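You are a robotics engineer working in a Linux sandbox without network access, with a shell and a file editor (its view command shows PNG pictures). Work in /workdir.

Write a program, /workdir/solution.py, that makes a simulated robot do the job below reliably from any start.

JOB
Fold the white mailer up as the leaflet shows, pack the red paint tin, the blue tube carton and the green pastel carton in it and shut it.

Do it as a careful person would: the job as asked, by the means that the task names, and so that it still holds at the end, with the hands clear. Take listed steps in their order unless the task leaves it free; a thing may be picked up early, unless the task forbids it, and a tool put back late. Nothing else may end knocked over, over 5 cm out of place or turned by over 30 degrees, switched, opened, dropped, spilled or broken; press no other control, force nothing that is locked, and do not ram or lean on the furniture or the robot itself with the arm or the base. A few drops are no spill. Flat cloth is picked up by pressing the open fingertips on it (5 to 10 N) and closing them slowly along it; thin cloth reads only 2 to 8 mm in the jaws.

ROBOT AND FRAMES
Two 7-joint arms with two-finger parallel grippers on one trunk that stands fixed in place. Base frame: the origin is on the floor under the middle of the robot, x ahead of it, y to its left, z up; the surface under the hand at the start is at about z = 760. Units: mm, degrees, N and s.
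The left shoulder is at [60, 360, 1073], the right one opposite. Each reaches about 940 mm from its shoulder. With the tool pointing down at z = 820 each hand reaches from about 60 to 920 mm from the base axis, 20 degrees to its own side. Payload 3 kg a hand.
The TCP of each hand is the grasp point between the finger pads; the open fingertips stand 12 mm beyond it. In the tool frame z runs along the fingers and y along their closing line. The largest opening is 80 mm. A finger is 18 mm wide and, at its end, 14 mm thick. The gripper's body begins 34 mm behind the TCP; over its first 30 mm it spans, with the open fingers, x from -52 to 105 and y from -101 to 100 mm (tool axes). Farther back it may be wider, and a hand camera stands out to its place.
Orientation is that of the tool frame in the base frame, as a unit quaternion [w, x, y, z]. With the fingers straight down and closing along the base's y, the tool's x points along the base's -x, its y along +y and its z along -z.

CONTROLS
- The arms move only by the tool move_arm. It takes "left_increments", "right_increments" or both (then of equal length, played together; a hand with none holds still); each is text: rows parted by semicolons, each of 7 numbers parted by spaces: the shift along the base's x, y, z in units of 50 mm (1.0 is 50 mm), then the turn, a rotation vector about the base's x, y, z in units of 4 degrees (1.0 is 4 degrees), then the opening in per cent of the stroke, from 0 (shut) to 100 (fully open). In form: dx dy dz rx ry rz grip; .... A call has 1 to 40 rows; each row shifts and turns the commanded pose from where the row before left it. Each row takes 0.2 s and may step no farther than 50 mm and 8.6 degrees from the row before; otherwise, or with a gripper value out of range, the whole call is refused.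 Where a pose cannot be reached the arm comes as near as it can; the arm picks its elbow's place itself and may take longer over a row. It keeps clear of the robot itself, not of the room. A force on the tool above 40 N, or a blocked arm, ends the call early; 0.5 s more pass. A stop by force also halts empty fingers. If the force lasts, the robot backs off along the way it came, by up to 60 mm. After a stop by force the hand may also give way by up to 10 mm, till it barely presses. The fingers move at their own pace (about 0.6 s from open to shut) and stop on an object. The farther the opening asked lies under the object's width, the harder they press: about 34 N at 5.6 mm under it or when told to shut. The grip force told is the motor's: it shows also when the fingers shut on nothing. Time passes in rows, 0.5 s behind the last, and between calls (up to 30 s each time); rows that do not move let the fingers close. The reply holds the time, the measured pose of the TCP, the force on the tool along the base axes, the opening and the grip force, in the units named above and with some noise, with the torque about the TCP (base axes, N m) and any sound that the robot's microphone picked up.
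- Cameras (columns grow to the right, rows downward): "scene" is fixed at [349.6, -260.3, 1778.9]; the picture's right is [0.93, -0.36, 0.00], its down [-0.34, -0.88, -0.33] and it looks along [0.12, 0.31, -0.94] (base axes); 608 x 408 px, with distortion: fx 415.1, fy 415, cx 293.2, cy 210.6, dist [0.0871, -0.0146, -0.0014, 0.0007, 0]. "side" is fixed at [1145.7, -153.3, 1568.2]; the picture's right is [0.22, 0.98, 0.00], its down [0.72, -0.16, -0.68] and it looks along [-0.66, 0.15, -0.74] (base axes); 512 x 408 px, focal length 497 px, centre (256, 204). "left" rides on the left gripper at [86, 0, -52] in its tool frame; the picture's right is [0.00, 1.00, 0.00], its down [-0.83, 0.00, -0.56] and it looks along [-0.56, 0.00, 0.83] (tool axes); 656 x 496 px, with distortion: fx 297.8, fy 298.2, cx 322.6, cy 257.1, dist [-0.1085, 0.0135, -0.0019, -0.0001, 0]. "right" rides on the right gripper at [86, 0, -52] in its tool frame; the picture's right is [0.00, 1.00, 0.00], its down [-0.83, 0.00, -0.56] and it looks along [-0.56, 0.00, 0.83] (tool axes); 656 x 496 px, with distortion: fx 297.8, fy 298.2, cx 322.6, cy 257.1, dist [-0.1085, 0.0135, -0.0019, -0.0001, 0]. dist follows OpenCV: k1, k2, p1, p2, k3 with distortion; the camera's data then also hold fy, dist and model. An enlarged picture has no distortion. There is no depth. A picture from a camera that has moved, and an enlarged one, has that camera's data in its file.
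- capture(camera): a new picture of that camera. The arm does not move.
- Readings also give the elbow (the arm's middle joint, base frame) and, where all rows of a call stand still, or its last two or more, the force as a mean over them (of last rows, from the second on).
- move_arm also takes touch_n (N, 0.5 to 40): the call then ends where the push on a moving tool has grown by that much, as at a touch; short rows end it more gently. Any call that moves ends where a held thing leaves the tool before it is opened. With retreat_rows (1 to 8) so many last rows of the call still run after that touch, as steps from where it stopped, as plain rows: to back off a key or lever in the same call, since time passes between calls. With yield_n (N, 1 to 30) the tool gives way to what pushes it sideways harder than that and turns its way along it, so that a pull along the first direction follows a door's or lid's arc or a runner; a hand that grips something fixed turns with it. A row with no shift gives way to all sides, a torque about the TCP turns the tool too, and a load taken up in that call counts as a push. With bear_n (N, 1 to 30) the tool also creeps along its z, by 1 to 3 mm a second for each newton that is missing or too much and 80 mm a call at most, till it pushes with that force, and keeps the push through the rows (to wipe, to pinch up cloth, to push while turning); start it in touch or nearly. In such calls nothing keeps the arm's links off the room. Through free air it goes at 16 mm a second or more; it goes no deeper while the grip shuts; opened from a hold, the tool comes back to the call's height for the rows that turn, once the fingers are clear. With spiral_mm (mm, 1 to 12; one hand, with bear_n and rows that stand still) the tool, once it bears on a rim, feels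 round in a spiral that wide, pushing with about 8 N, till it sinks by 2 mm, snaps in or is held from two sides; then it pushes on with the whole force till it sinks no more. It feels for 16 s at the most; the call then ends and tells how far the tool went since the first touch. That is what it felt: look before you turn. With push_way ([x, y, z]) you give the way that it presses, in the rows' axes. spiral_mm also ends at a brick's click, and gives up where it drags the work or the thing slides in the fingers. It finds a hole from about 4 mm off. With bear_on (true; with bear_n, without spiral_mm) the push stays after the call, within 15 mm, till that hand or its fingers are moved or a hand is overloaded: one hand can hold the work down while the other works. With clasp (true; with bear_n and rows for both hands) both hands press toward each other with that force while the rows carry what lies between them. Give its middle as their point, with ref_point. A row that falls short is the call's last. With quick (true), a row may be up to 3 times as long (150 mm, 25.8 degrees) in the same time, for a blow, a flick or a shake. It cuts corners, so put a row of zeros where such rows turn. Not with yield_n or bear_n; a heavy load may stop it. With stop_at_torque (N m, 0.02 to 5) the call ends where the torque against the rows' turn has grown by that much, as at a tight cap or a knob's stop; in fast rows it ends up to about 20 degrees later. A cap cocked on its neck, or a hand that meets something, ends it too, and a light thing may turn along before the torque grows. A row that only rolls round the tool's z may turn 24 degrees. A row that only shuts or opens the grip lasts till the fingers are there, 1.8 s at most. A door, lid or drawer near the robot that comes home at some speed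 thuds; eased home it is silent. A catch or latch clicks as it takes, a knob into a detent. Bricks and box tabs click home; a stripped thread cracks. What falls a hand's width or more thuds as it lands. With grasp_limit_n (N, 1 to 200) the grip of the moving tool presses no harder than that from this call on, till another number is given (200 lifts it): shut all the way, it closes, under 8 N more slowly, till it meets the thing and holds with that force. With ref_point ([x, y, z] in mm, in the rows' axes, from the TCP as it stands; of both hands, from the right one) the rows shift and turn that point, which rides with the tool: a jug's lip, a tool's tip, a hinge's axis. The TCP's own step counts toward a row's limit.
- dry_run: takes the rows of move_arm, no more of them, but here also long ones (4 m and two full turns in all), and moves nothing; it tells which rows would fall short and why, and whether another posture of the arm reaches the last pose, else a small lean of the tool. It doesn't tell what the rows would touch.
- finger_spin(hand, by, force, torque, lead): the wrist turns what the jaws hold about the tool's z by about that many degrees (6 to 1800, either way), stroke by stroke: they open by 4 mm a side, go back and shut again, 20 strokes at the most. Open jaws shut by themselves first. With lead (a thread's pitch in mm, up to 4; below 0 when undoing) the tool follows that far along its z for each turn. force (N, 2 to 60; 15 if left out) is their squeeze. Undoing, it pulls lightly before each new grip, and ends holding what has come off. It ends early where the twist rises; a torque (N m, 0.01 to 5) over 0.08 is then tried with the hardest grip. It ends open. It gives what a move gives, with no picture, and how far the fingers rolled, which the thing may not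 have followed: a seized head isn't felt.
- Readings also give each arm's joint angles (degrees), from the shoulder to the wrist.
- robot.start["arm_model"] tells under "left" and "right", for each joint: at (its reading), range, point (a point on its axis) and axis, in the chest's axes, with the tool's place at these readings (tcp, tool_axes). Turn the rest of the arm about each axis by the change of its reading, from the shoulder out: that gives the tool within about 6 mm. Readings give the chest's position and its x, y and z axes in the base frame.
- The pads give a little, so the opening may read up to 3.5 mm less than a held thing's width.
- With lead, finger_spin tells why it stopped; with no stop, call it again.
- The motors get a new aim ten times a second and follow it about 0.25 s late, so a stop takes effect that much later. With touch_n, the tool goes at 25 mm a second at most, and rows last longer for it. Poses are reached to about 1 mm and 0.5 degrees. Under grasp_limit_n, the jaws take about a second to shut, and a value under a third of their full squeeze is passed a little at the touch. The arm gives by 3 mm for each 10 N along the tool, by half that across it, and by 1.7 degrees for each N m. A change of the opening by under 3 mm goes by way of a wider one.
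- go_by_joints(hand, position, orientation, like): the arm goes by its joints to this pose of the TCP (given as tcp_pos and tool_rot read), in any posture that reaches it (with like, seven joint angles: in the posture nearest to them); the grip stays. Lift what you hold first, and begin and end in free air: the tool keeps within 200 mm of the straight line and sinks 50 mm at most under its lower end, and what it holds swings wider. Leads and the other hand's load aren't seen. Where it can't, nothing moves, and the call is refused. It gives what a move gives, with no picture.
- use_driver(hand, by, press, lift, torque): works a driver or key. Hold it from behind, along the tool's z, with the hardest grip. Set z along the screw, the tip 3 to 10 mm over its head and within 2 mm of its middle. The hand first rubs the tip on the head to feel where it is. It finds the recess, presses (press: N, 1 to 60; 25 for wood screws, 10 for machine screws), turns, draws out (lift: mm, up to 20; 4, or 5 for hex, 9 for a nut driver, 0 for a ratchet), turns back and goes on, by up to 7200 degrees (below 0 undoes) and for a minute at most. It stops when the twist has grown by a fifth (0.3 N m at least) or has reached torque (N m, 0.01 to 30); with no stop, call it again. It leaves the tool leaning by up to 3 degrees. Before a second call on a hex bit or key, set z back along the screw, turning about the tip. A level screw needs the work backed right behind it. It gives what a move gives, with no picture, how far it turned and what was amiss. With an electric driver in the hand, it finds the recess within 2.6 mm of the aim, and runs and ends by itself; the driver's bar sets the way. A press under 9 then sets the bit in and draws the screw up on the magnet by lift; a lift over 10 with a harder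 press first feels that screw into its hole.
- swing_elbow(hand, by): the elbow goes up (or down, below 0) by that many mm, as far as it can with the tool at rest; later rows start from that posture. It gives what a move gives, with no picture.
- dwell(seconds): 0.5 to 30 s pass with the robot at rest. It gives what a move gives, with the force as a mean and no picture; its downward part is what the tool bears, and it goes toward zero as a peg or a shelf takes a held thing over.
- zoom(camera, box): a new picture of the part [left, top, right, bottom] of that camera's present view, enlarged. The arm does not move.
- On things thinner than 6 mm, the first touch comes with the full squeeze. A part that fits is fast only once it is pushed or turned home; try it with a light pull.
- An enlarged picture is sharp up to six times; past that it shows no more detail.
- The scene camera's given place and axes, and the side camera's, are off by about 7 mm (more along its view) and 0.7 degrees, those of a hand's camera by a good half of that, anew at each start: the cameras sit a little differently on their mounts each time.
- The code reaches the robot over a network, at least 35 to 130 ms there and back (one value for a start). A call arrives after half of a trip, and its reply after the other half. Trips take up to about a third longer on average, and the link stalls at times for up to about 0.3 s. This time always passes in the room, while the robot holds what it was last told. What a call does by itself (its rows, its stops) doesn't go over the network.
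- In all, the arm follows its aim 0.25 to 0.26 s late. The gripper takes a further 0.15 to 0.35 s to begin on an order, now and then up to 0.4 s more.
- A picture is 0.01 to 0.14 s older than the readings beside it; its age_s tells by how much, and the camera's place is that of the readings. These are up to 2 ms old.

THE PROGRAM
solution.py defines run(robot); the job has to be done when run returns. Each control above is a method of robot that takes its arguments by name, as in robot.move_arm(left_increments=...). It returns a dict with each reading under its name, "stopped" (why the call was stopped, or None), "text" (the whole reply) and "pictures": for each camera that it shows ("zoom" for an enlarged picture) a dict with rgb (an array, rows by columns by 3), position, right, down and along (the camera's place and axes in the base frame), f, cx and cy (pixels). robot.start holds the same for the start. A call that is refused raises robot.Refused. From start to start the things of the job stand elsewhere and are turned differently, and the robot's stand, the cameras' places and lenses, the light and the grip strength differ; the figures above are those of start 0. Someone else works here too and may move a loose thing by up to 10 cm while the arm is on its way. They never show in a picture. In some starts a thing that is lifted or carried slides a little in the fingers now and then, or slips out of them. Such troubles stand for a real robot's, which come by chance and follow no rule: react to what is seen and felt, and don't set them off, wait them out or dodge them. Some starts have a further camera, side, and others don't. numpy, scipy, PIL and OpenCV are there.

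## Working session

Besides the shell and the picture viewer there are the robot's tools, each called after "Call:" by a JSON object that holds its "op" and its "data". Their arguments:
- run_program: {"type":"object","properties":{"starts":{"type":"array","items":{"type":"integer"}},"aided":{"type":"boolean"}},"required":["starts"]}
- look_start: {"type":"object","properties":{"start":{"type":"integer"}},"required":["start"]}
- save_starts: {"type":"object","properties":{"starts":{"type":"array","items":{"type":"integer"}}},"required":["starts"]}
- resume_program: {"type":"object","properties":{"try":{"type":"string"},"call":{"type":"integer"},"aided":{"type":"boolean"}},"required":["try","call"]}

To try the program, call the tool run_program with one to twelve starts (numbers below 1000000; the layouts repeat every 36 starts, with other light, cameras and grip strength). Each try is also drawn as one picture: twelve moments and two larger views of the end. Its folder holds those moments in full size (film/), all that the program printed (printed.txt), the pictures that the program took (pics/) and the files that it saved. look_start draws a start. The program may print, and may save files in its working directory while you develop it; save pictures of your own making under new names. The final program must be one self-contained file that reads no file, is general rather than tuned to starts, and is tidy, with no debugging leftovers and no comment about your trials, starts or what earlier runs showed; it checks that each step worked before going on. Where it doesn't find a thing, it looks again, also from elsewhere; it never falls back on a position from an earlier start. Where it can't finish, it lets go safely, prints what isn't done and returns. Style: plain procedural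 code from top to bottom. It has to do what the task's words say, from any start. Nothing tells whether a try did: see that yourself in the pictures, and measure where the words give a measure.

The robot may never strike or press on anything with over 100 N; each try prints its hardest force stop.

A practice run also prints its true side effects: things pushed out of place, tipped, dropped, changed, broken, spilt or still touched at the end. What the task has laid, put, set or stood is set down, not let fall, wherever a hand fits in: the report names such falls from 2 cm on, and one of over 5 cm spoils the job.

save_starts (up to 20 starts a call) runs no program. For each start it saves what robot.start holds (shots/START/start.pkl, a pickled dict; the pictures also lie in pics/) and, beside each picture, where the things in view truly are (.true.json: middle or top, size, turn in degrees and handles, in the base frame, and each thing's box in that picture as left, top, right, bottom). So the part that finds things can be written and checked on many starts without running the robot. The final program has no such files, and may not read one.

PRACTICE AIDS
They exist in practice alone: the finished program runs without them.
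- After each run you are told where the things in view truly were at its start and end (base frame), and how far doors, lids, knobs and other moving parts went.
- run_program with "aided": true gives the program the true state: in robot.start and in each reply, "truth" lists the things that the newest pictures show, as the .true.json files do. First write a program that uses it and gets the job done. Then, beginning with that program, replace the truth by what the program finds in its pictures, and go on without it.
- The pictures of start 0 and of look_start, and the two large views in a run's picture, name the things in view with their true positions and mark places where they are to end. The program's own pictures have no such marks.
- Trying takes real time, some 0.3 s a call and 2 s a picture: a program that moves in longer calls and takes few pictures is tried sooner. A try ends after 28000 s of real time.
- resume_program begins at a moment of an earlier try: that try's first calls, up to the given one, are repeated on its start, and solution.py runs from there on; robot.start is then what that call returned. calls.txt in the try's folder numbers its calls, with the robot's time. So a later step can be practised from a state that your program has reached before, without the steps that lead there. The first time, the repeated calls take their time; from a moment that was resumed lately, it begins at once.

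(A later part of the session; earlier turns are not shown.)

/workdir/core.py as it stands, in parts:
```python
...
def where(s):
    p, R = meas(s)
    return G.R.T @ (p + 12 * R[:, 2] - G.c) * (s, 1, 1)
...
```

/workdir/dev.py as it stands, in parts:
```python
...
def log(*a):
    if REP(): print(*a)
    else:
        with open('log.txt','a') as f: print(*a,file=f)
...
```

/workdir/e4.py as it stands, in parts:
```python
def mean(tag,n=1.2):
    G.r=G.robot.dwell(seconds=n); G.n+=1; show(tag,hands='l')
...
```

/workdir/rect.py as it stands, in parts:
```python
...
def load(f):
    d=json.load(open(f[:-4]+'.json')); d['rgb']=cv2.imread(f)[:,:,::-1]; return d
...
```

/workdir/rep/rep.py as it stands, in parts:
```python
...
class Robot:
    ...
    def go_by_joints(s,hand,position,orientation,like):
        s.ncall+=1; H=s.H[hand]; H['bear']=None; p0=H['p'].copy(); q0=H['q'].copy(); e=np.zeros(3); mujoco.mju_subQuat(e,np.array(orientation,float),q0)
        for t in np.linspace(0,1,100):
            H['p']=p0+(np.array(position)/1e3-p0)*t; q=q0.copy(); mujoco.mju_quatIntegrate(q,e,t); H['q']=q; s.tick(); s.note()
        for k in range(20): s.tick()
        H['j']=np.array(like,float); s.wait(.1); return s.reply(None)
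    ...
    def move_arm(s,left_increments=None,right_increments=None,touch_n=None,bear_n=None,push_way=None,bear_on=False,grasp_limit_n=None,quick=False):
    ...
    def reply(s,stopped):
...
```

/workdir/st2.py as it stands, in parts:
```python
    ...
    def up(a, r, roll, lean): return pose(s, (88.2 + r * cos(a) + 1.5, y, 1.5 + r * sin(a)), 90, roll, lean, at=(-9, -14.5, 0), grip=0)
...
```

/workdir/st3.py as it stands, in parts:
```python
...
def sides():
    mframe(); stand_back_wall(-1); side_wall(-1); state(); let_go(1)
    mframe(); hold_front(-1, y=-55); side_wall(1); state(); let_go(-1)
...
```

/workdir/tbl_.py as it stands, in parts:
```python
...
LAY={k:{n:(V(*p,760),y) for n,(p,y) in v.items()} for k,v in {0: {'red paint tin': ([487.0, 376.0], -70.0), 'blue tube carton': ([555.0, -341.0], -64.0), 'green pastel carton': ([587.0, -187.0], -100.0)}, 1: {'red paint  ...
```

```bash
cd /workdir; mkdir -p old; mv st0.py st1.py st2.py st3.py core.py dev.py vis0.py vis1.py e[0-9]*.py u[1-8].py old/; cat rr.py | head -30; grep -n "def \|^class " rep/rep.py | head -50; cat > p0.py <<'E'
"""Fold the white mailer as its leaflet shows, pack the tin and the two cartons in it and shut it.

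A hand is named by s: 1 is the right one, -1 the left one. The mailer's frame has its origin under the middle of its
floor, x along its long side, y toward the lid and z up. For the left hand x is mirrored, so that one routine serves
both sides. Lengths are in mm, angles in degrees, forces in N.
"""
import re
from itertools import combinations, product
from types import SimpleNamespace

import cv2
import numpy as np
from scipy.optimize import least_squares
from scipy.spatial.transform import Rotation as Rot

TABLE = 760
HAND = {1: 'right', -1: 'left'}
ITEMS = {'red paint tin': (110, 44, 18), 'blue tube carton': (82, 42, 17), 'green pastel carton': (52, 40, 17)}
DOWN = np.diag([-1., 1, -1])                              # the tool pointing down, its camera toward the robot
UPRIGHT = np.array([[0., -1, 0], [-1, 0, 0], [0, 0, -1]])  # the same in the mailer's frame
STAY = (None, None, None)                                 # a waypoint is (position, axes, opening); None keeps it
G = SimpleNamespace()                                     # the robot, its last reply and what is known of the scene


class Mishap(Exception):
    """This attempt at a step has gone wrong."""


class Unfinished(Exception):
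    """The job cannot be finished."""


# ---------------------------------------------------------------- geometry

def V(*a): return np.array(a, float)
def sin(a): return np.sin(np.radians(a))
def cos(a): return np.cos(np.radians(a))
def rx(a): return Rot.from_euler('x', a, degrees=True).as_matrix()
def ry(a): return Rot.from_euler('y', a, degrees=True).as_matrix()
def rz(a): return Rot.from_euler('z', a, degrees=True).as_matrix()
def wrap(a, period=360): return (a + period / 2) % period - period / 2
def place(state): return V(state['x'], state['y'], TABLE)
def mailer_axes(): return rz(G.box['yaw'])


def pose(s, p, spin=0, tx=0, ty=0, at=(0, 0, 0), grip=None):
    """The waypoint that puts a point of the fingers at p in the mailer's frame.

    The point lies at `at` from the middle of the fingertips, before the hand leans. With spin 0 the jaws close along
    x and the camera is to the front; with 90 they close along y and the camera is outward. The hand's top leans to
    the front by tx and outward by ty.
    """
    frame, lean = mailer_axes() @ np.diag([s, 1., 1]), rx(tx) @ ry(ty)
    tcp = V(*p) + lean @ (V(0, 0, 12) - at)
    return place(G.box) + frame @ tcp, frame @ lean @ rz(spin) @ UPRIGHT @ np.diag([1., s, 1]), grip


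def beside(s, p, pitch=0, at=(0, 0, 0), grip=None):
    """The same for a hand that lies on its side, pointing inward with its camera up."""
    return pose(s, p, -90, pitch, 75, at, grip)


def finger_point(s, at, spin=0):
    """Where the hand, as commanded, has that point of its fingers, in the mailer's frame."""
    p, R, _ = G.aim[s]
    offset = R @ np.diag([1., s, 1]) @ UPRIGHT.T @ (rz(-spin) @ at - (0, 0, 12))
    return mailer_axes().T @ (p + offset - place(G.box)) * (s, 1, 1)


def way(s, d): return mailer_axes() @ V(s * d[0], d[1], d[2])
def shift(s, d): return G.aim[s][0] + way(s, d), None, None
def opening(mm): return None, None, mm


# ---------------------------------------------------------------- moving the arms

def reading(s, name): return np.array(G.reply[HAND[s] + '_' + name], float)
def width(s): return float(reading(s, 'gripper_width'))
def force(s): return reading(s, 'wrist_force')


def take_aim_from_readings(s, grip):
    """The commanded pose is the measured one, less what the arm gives under its load."""
    R, F = Rot.from_quat(np.roll(reading(s, 'tool_rot'), -1)).as_matrix(), force(s)
    G.aim[s] = reading(s, 'tcp_pos') - .15 * F - .15 * R[:, 2] * (R[:, 2] @ F), R, grip


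def interpolate(now, waypoints, step, turn):
    poses = []
    for waypoint in waypoints:
        p, R, grip = goal = [old if new is None else new for old, new in zip(now, waypoint)]
        spin = Rot.from_matrix(R @ now[1].T).as_rotvec()
        n = max(1, int(np.ceil(max(np.linalg.norm(p - now[0]) / step, np.degrees(np.linalg.norm(spin)) / turn) - 1e-6)))
        poses += [(now[0] + (p - now[0]) * k / n, Rot.from_rotvec(spin * k / n).as_matrix() @ now[1], grip)
                  for k in range(1, n + 1)]
        now = goal
    return poses


def as_rows(now, poses):
    rows = []
    for before, (p, R, grip) in zip([now] + poses, poses):
        spin = np.degrees(Rot.from_matrix(R @ before[1].T).as_rotvec())
        rows.append(' '.join('%.5f' % x for x in [*(p - before[0]) / 50, *spin / 4, grip / .8]))
    return ';'.join(rows)


def both(paths, step=40, turn=8, carrying=False, **options):
    """Take the hands through their waypoints together. Tells whether a touch that was asked for ended the move."""
    poses = {s: interpolate(G.aim[s], path, step, turn) for s, path in paths.items()}
    length = max(map(len, poses.values()))
    poses = {s: path + path[-1:] * (length - len(path)) for s, path in poses.items()}
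    G.reply = G.robot.move_arm(**{HAND[s] + '_increments': as_rows(G.aim[s], poses[s][:40]) for s in poses}, **options)
    G.clicks += G.reply.get('heard', '').count('click')
    stopped, short = G.reply['stopped'] or '', 'out of reach' in G.reply['text']
    row = re.search(r'row (\d+)', stopped)
    done = int(row.group(1)) if row else min(length, 40)
    for s in poses:
        G.aim[s] = poses[s][done - 1]
        astray = np.linalg.norm(force(s)) < 2 < np.linalg.norm(reading(s, 'tcp_pos') - G.aim[s][0])
        if stopped or short or astray or 'bear_n' in options:
            take_aim_from_readings(s, G.aim[s][2])
    if 'left the tool' in stopped:
        if carrying:
            raise Mishap('what the hand held slipped out')
        done -= 1
    elif stopped and 'touch_n' in options:
        return True
    elif stopped or short:
        raise Mishap(stopped or 'a pose is out of reach')
    return done < length and both({s: poses[s][done:] for s in poses}, step, turn, carrying, **options)


def move(s, *waypoints, **options):
    return both({s: waypoints}, **options)


def take_posture(s, waypoint, joints):
    quaternion = np.roll(Rot.from_matrix(waypoint[1]).as_quat(), 1)
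    G.reply = G.robot.go_by_joints(hand=HAND[s], position=list(waypoint[0]), orientation=list(quaternion), like=joints)
    take_aim_from_readings(s, G.aim[s][2])


def home(*hands):
    """Take the hands to their own sides, with the elbows outward."""
    joints = [-75, 44, 92, 133, -52, 62, 4]
    rest = {s: (V(540, -250 * s, TABLE + 200), rz(45 * s) @ DOWN, None) for s in hands}
    upright = {s: [rest[s]] for s in hands if G.aim[s][1][2, 2] < -.5}
    if upright:
        both(upright)
    for s in hands:
        if np.abs(reading(s, 'joint angles') - joints).max() > 15:
            take_posture(s, rest[s], joints)


def lie_down(s):
    take_posture(s, beside(s, (210, 20, 170)), [-10, 35, 20, 125, 85, 60, 25])


def press(s, newtons):
    """Bear down with this force until the hand next moves."""
    for push in (5, newtons, newtons, newtons):
        move(s, *[STAY] * 4, bear_n=push, push_way=[0, 0, -1], bear_on=True)
        if push == newtons and force(s)[2] > .7 * newtons:
            return
    raise Mishap('the hand finds nothing to bear on')


def back_off():
    """Let go of whatever is held or touched, and take both hands clear."""
    for s in sorted(HAND, key=lambda s: -G.aim[s][0][2]):
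        for leg in ('open', 'draw back', 'rise', 'home'):
            p, R, _ = G.aim[s]
            try:
                if leg == 'open':
                    move(s, opening(min(80, width(s) + 16)), STAY, grasp_limit_n=200)
                elif leg == 'draw back' and p[2] < TABLE + 190:
                    move(s, (p - 70 * R[:, 2], None, None), step=15)
                elif leg == 'rise' and p[2] < TABLE + 260:
                    move(s, (V(p[0], p[1] - 50 * s, TABLE + 260), None, None), step=20)
                elif leg == 'home':
                    home(s)
            except (Mishap, G.robot.Refused) as trouble:
                print('While backing off:', trouble)


E
cat > p1.py <<'E'
# ---------------------------------------------------------------- pictures

def blur(image, sigma): return cv2.GaussianBlur(image, (0, 0), sigma)
def ramp(a, low, high): return np.clip((a - low) / (high - low), 0, 1).astype(np.float32)


def through(matrix, points):
    q = np.c_[points, np.ones(len(points))] @ matrix.T
    return q[:, :2] / q[:, 2:]


def as_view(s, picture, gap):
    """A hand's picture without distortion, in logarithmic colour, with its fingers (that far apart) masked."""
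    K = V((picture['f'], 0, picture['cx']), (0, picture.get('fy', picture['f']), picture['cy']), (0, 0, 1))
    wide = K + V((0, 0, 50), (0, 0, 30), (0, 0, 0))
    rows, columns = picture['rgb'].shape[:2]
    u, v = cv2.initUndistortRectifyMap(K, V(*picture.get('dist', [0] * 5)), None, wide, (columns + 100, rows + 60), cv2.CV_32FC1)
    seen = ((u > 1) & (v > 1) & (u < columns - 2) & (v < rows - 2)).astype(np.uint8)
    lens = V((0, 1, 0), (-.828, 0, -.561), (-.561, 0, .828))
    for side in (1, -1):
        finger = V(*[(x, side * (gap / 2 + y), z) for z, half, back in ((15, 15, 20), (-12, 18, 34), (-32, 24, 64))
                     for x in (-half, half) for y in (-6, back)])
        pixels = through(wide @ np.c_[lens, lens @ V(-86, 0, 52)], finger)
        cv2.fillConvexPoly(seen, cv2.convexHull(pixels.astype(np.int32)), 0)
    colours = np.log(cv2.remap(picture['rgb'].astype(np.float32), u, v, cv2.INTER_LINEAR) + 6)
    return SimpleNamespace(s=s, K=wide, at=V(*picture['position']), seen=seen, colours=colours,
                           axes=V(picture['right'], picture['down'], picture['along']))


def take_view(s):
    return as_view(s, G.robot.capture(camera=HAND[s])['pictures'][HAND[s]], width(s))


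def view_from(x, y, apart, spin, height=340):
    """A view by each hand, the two standing that far to either side of (x, y)."""
    both({s: [(V(x, y - s * apart, TABLE + height), rz(s * spin) @ DOWN, 80), STAY, STAY] for s in HAND})
    return [take_view(s) for s in HAND]


def camera(view, mount=None):
    """The matrix that takes a point of the room into the picture."""
    mount = G.mount[view.s] if mount is None else mount
    R = Rot.from_rotvec(np.radians(mount[:3])).as_matrix() @ view.axes
    return view.K @ np.c_[R, -R @ (view.at + mount[3:] @ view.axes)]


def on_table(P):
    return np.c_[P[:, :2], P[:, 2] * TABLE + P[:, 3]]


def grid(corner, step):
    return V((step, 0, corner[0]), (0, step, corner[1]), (0, 0, 1))


def plan(view, image, corner, size, step):
    """The image laid out on the table (columns along x, rows along y), and where it is valid."""
    H = on_table(camera(view)) @ grid(corner, step)
    def warp(a): return cv2.warpPerspective(a, H, size, flags=cv2.INTER_LINEAR | cv2.WARP_INVERSE_MAP)
    x, y = np.meshgrid(np.arange(size[0]) * step + corner[0], np.arange(size[1]) * step + corner[1])
    near = np.hypot(x - view.at[0], y - view.at[1]) < 1.6 * (view.at[2] - TABLE)
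    return warp(image), (warp(view.seen.astype(np.float32)) > .99) & near


def matches(views, levels):
    """For each two views, the pixels at which they show the same spots of the table's pattern."""
    corner, size, step = (250, -650), (400, 870), 1.5
    patterns, masks, pairs = [], [], []
    for view in views:
        grey, valid = plan(view, view.colours[..., 1], corner, size, step)
        patterns.append(np.clip(128 + 150 * (blur(grey, .8) - blur(grey, 6)), 0, 255).astype(np.uint8))
        masks.append(cv2.erode(valid.astype(np.uint8), np.ones((25, 25)), borderValue=0))
    for i, j in combinations(range(len(views)), 2):
        a = cv2.goodFeaturesToTrack(patterns[i], 150, .08, 12, mask=masks[i] & masks[j], blockSize=9)
        if a is not None:
            b = cv2.calcOpticalFlowPyrLK(patterns[i], patterns[j], a, None, winSize=(21, 21), maxLevel=levels)[0]
            back = cv2.calcOpticalFlowPyrLK(patterns[j], patterns[i], b, None, winSize=(21, 21), maxLevel=levels)[0]
            good = (np.linalg.norm(back - a, axis=2) < .3) & (np.linalg.norm(b - a, axis=2) < 15)
            pairs.append([(views[k], through(on_table(camera(views[k])) @ grid(corner, step), spots[good]))
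                          for k, spots in ((i, a), (j, b))])
    return pairs


def calibrate(views):
    """Find how the cameras sit on the hands: all views have to agree on the table's pattern."""
    usual = np.tile((2, 2, 2, 20, 20, 20), 2)
    def misfit(m):
        mounts = {1: m[:6], -1: m[6:]}
        spots = [[through(np.linalg.inv(on_table(camera(view, mounts[view.s]))), pixels) for view, pixels in pair]
                 for pair in pairs]
        return np.concatenate([(a - b).ravel() for a, b in spots] + [m / usual])
    m = np.zeros(12)
    for levels in (2, 1):
        G.mount = {1: m[:6], -1: m[6:]}
        pairs = matches(views, levels)
        for scale in (2, .4):
            m = least_squares(misfit, m, loss='cauchy', f_scale=scale, x_scale=usual).x
    G.mount = {1: m[:6], -1: m[6:]}
    return (np.abs(misfit(m)) < .6).sum() > 400


def table_edge(views):
    """The x of the table's front edge: the long line where the dark floor gives way to the bright cloth."""
    steps = []
    for view in views:
        grey, valid = plan(view, view.colours[..., 1], (240, -550), (160, 550), 2)
        steps.append(np.where(valid[:, 4:] & valid[:, :-4], np.clip(grey[:, 4:] - grey[:, :-4], -.5, .5), np.nan))
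    steps = np.vstack(steps)
    return 244 + 2 * int(np.argmax(blur(np.nansum(steps, 0) / (np.isfinite(steps).sum(0) + 200), 1)))


# ---------------------------------------------------------------- models and their fit to the pictures

# The blank's panels: the panel it hangs on, its crease (axis and place) and its outline on the side of +x.
PANELS = {
    'floor': (None, 'y', 0, [(88, -54), (88, 54)]),
    'front': ('floor', 'y', -54, [(85, -112.5), (85, -54)]),
    'back': ('floor', 'y', 54, [(85, 54), (85, 113)]),
    'lid': ('back', 'y', 113, [(77.5, 113), (77.5, 217.5)]),
    'flap': ('lid', 'y', 217.5, [(72.8, 217.5), (72.8, 249), (70, 259), (62, 267.5), (51, 270.5)]),
    'front ear': ('front', 'x', 85, [(85, -57.3), (134.3, -57.3), (134.3, -94.5), (109.5, -109), (85, -110.5)]),
    'back ear': ('back', 'x', 85, [(85, 57.3), (134.3, 57.3), (134.3, 94.5), (109.5, 109), (85, 110.5)]),
    'wing': ('lid', 'x', 77, [(77, 210.5), (127, 193), (127, 160), (115, 141), (102, 126), (85, 116.5), (77, 115.5)]),
    'outer': ('floor', 'x', 88.2, [(88.2, -55.3), (147.3, -55.3), (147.3, 55.3), (88.2, 55.3)]),
    'top': ('outer', 'x', 147.3, [(147.3, -51), (154.2, -51), (154.2, 51), (147.3, 51)]),
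    'inner': ('top', 'x', 154.2, [(154.2, -48), (210.3, -48), (212, -38), (212, 38), (210.3, 48), (154.2, 48)])}
FOLDS = [key for name, (parent, axis, _, _) in PANELS.items() if parent
         for key in ([(name, 1), (name, -1)] if axis == 'x' else [name])]


def mailer_faces(state):
    """Both faces of each panel, in the mailer's frame, with the folds at the angles that the state gives."""
    faces, frames = [], {}
    for name, (parent, axis, at, outline) in PANELS.items():
        for s in (1, -1) if axis == 'x' else (0,):
            angle = state.get((name, s) if s else name, 0)
            c, n = cos(angle), sin(angle) * np.sign(at)
            fold = V((c, 0, -n * s), (0, 1, 0), (n * s, 0, c)) if s else V((1, 0, 0), (0, c, -n), (0, n, c))
            crease = V(s * at, 0, 1.5) if s else V(0, at, 1.5)
            R, t = frames.get((parent, s)) or frames.get((parent, 0)) or (np.eye(3), V(0, 0, 1))
            R, t = frames[name, s] = R @ fold, t + R @ (crease - fold @ crease)
            corners = cv2.convexHull(np.float32([(k * x, y) for x, y in outline for k in ((s,) if s else (1, -1))]))[:, 0]
            faces += [corners @ R[:, :2].T + 3 * R[:, 2] + t, corners[::-1] @ R[:, :2].T + t]
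    return faces


def item_faces(state):
    corners = V(*product((-.5, .5), (-.5, .5), (0, 1))) * ITEMS[state['name']] + (0, 0, state['level'])
    return [corners[list(face)] for face in ((1, 5, 7, 3), (0, 4, 5, 1), (4, 6, 7, 5), (6, 2, 3, 7), (2, 0, 1, 3))]


def faces_in_room(state):
    R = rz(state['yaw'])
    return [face @ R.T + place(state) for face in (item_faces if state['name'] in ITEMS else mailer_faces)(state)]


def silhouette(P, faces, shape):
    mask, handedness = np.zeros(shape, np.float32), np.linalg.det(P[:, :3])
    for face in faces:
        pixels = (16 * through(P, face)).astype(np.int32)
        if cv2.contourArea(pixels, oriented=True) * handedness < 0:
            cv2.fillConvexPoly(mask, pixels, 1, shift=4)
    return mask


def likeness(view, name):
    """How much each pixel looks like the named thing. The card is less yellow than the table and all on it."""
    r, g, b = cv2.split(blur(view.colours, .7))
    if name in ITEMS:
        excess = {'red': r - np.maximum(g, b) - .25, 'blue': b - np.maximum(r, g), 'green': g - np.maximum(r, b) + .08}
        return ramp(excess[name.split()[0]], .15, .35)
    yellow = (r + g) / 2 - b
    flat, valid = plan(view, np.dstack([yellow, r - g, g]), (G.edge - 20, -500), (140, 330), 3)
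    blank = valid & (blur(np.abs(flat - blur(flat, 2)).max(2), 2) < .02) & (flat[..., 2] > np.percentile(flat[valid, 2], 40))
    if blank.sum() > 100:
        G.white[view.s] = np.median(flat[blank], 0)[:2]
    return ramp(np.abs(yellow - G.white[view.s][0]), .09, .03) * ramp(np.abs(r - g - G.white[view.s][1]), .2, .1)


def contrast(image, seen, sigma):
    seen = seen.astype(np.float32)
    return (image - blur(image * seen, sigma) / (blur(seen, sigma) + 1e-3)) * seen


def search(views, maps, state, yaws, reach, step=4):
    """The thing's best place within reach (along x and y) of where the state has it, and its best turn."""
    middle, m = place(state)[:2], (V(*reach) / step).astype(int)
    n = int((1.2 * max(np.linalg.norm(face - place(state), axis=1).max() for face in faces_in_room(state)) + 20) / step)
    flats = [contrast(*plan(view, image, middle - (m + n) * step, tuple(2 * (m + n) + 1), step), 20 / step)
             for view, image in zip(views, maps)]
    cameras = [np.linalg.inv(on_table(camera(view)) @ grid(middle - n * step, step)) @ camera(view) for view in views]
    found = []
    for yaw in yaws:
        faces = faces_in_room({**state, 'yaw': yaw})
        score = sum(cv2.matchTemplate(flat, silhouette(P, faces, (2 * n + 1, 2 * n + 1)), cv2.TM_CCORR)
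                    for flat, P in zip(flats, cameras))
        cell = np.unravel_index(score.argmax(), score.shape)[::-1]
        found.append((score.max(), *middle + (cell - m) * step, yaw))
    return {**state, **dict(zip(('x', 'y', 'yaw'), max(found)[1:]))}


def scorer(views, maps, sigma):
    """A function that tells how well the outline for a state lies on the outline in the pictures."""
    pictures = [(camera(view), contrast(image, view.seen, sigma)) for view, image in zip(views, maps)]
    def score(state):
        faces = faces_in_room(state)
        return sum(float(silhouette(P, faces, image.shape).ravel() @ image.ravel()) for P, image in pictures)
    return score


def refine(views, maps, state, steps):
    """Vary the state's values, in steps from the given sizes down, for as long as the fit gets better."""
    for sigma, scales in ((8, (1, .5)), (2.5, (.25, .12))):
        score = scorer(views, maps, sigma)
        best = score(state)
        for scale in scales:
            for _ in range(8):
                before = best
                for key, sign in product(steps, (1, -1)):
                    trial = {**state, key: state[key] + sign * scale * steps[key]}
                    value = score(trial)
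                    if value > best:
                        best, state = value, trial
                if best == before:
                    break
    return state


def agreement(views, maps, state):
    """How much more the pictures look like the thing just inside its outline than just outside (up to 1)."""
    inside, outside = [], []
    for view, image in zip(views, maps):
        mask = silhouette(camera(view), faces_in_room(state), image.shape)
        for values, spread in ((inside, cv2.erode), (outside, cv2.dilate)):
            values += list(image[(spread(mask, np.ones((3, 3))) != spread(mask, np.ones((9, 9)))) & (view.seen > 0)])
    return np.mean(inside) - np.mean(outside) if min(len(inside), len(outside)) > 100 else 0


def fit_mailer(views, state, reach, turn, unsure=()):
    """The mailer as the views show it near that state, with the folds that are unsure measured anew; or None."""
    maps = [likeness(view, 'mailer') for view in views]
    state = search(views, maps, state, state['yaw'] + np.arange(-turn, turn + 1, 4), reach)
    state = refine(views, maps, state, dict(x=4, y=4, yaw=1.5))
    score = scorer(views, maps, 8)
    for key in unsure:
        angles = range(-72 if key == 'lid' else 0, 115, 6)
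        state[key] = max(angles, key=lambda a: score({**state, key: a}) - .1 * abs(a - state[key]))
    loose = [key for key in ('front', 'back', 'lid', 'flap', *unsure) if state[key] or key == 'lid' and state['back']]
    state = refine(views, maps, state, {'x': 3, 'y': 3, 'yaw': 1.2, **dict.fromkeys(loose, 4)})
    G.quality = agreement(views, maps, state)
    return state if G.quality > .5 else None


def fit_item(views, state, reach):
    """The item as the views show it within reach of that state; or None."""
    maps = [likeness(view, state['name']) for view in views]
    state = refine(views, maps, search(views, maps, state, range(-90, 90, 10), reach, 3), dict(x=4, y=4, yaw=5))
    G.quality = agreement(views, maps, state)
    return state if G.quality > .55 else None


# ---------------------------------------------------------------- looking

def survey():
    """Look the table over: how the cameras sit, where its edge is, and where the blank and the items lie."""
    views = []
    for turned in (0, 25):
        home(1, -1)
        for x, apart, spin, height in ((440, 340, 0, 340), (500, 150, 0, 340), (520, 260, 90, 340), (480, 300, 165, 340), (520, 250, 45, 200)):
            views += view_from(x + turned, 0, apart, spin - turned * (spin > 0), height)
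        if calibrate(views):
            G.edge = table_edge(views)
            high = [view for view in views if view.at[2] > TABLE + 330]
            flat = dict(dict.fromkeys(FOLDS, 0), name='mailer', x=G.edge + 200, y=0, yaw=0)
            G.box = fit_mailer(high, flat, (220, 350), 180)
            G.items = {name: fit_item(high, anywhere(name), (200, 680)) for name in ITEMS}
            if G.box and all(G.items.values()):
                return home(1, -1)
    raise Unfinished('the mailer and the three things are not all to be seen')


def anywhere(name):
    return dict(name=name, x=G.edge + 190, y=0, yaw=0, level=0)


def look(*unsure):
    """Find the mailer anew, and measure the folds that are unsure."""
    views, middle = [], place(G.box) + mailer_axes() @ V(0, 0 if G.box['back'] else 55, 0)
    for ahead, spin, reach, turn in ((-20, 90, 20, 4), (-110, 55, 130, 40), (70, 125, 220, 180)):
        views += view_from(min(middle[0] + ahead, 640), middle[1], 150, spin)
        box = fit_mailer(views, G.box, (reach, reach), turn, unsure)
        if box:
            G.box = box
            return home(1, -1)
    raise Unfinished('the mailer is not to be seen as it should be')


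def look_for(name):
    """Find an item anywhere on the table."""
    views = []
    home(1, -1)
    for x, apart, spin in ((G.edge + 120, 340, 0), (G.edge + 120, 150, 0), (520, 260, 90), (500, 340, -50)):
        views += view_from(x, 0, apart, spin)
        item = fit_item(views, anywhere(name), (200, 680))
        if item:
            G.items[name] = item
            return home(1, -1)
    raise Unfinished('the %s is not to be seen' % name)


E
python3 - <<'E'
import json,glob,numpy as np,cv2
I={'red paint tin': (110, 44, 18), 'blue tube carton': (82, 42, 17), 'green pastel carton': (52, 40, 17)}
exec(open('p0.py').read()); exec(open('tbl_.py').read()); o=[]
for k,L in LAY.items():
    def poly(n): p,y=L[n]; return (V((-.5,-.5,0),(.5,-.5,0),(.5,.5,0),(-.5,.5,0))*I[n])@rz(y).T+p
    if len(L)<3: continue
    a,b=poly('blue tube carton')[:,:2].astype(np.float32),poly('green pastel carton')[:,:2].astype(np.float32)
    o.append(round(min(-cv2.pointPolygonTest(u,tuple(map(float,q)),True) for u,w in((a,b),(b,a)) for q in w)))
print(sorted(o)); print(max(abs(p[1]) for L in LAY.values() for p,y in L.values()),max(p[0] for L in LAY.values() for p,y in L.values()))
E
```

```text
"""run stages on the replica:  from rr import * ; start(snapshot or None) ; ... ; save(name) ; film(...)"""
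import sys,pickle,os; sys.path.insert(0,'/workdir/rep')
import rep
for _f in ['core.py','dev.py']+sorted(f for f in os.listdir('/workdir') if f.startswith('st') and f.endswith('.py')): exec(compile(open('/workdir/'+_f).read(),_f,'exec'))
def start(name=None,**kw):
    R=rep.Robot(**kw)
    if name: sn,cmd,c,Rm,yaw=pickle.load(open('/workdir/rep/%s.pkl'%name,'rb')); R.restore(sn)
    init(R); mframe(); G.last=ang()
    if name: G.cmd,G.c,G.R,G.yaw=cmd,c,Rm,yaw
    R.ncall=0; return R
def save(name): pickle.dump((G.robot.snap(),G.cmd,G.c,G.R,G.yaw),open('/workdir/rep/%s.pkl'%name,'wb'))
def film(calls,n,views,centre=(0,0,70),cols=4,**kw):
    fr=[f for f in G.robot.film if f[0] in calls]; fr=[fr[int(round(i))] for i in np.linspace(0,len(fr)-1,n)]
    G.robot.sheet(fr,views,G.c+G.R@V(*centre),cols=cols,**kw)
6:def rect(x0,x1,y0,y1): return [(x0,y0),(x1,y0),(x1,y1),(x0,y1)]
7:def mir(ps,sx=1,sy=1): return [[(x*sx,y*sy) for x,y in p] for p in ps]
27:def f(v): return ' '.join('%.6f'%x for x in np.ravel(v))
28:def build(mu_f=.48,mu_c=.45,mu_t=.3,rev=-120,edge=471,mat=0):
30:    def mesh(v):
32:    def box(name,lo,hi,extra=''):
36:    def panel(n):
50:    def hand(h):
74:def short(n): return ''.join(w[0] for w in n.split()) if ' ' in n else n
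75:class Refused(Exception): pass
77:class Robot:
79:    def __init__(s,c=(560,0),yaw=-90,items=((560,380,0),(560,-330,0),(560,-420,0)),**kw):
83:        def put(b,p,q):
95:    def snap(s): return copy.deepcopy((s.d.qpos.copy(),s.d.time,s.H,s.mx,s.rest,s.ncall))
96:    def restore(s,st):
98:    def crease(s):
109:    def tick(s):
127:    def contacts(s):
135:    def note(s):
137:    def frame(s):
141:            def warn(k,v): s.touch[k]=max(s.touch.get(k,0),v)
148:    def wait(s,t):
153:    def go_by_joints(s,hand,position,orientation,like):
159:    def dwell(s,seconds): s.ncall+=1; s.wait(seconds); return s.reply(None)
160:    def move_arm(s,left_increments=None,right_increments=None,touch_n=None,bear_n=None,push_way=None,bear_on=False,grasp_limit_n=None,quick=False):
193:    def reply(s,stopped):
205:    def faces(s):
221:    def draw(s,qpos,az,el,centre,scale=1.,size=(400,330),hide=()):
243:    def sheet(s,frames,views,centre,cols=4,out='/workdir/v/o.png',**kw):
[17, 33, 35, 39, 52, 54, 55, 55, 57, 58, 59, 68, 69, 74, 76, 78, 78, 81, 82, 85, 86, 88, 92, 96, 98, 101, 102, 103, 107, 119, 130, 131, 134, 137, 150, 170]
538.0 720.0
```

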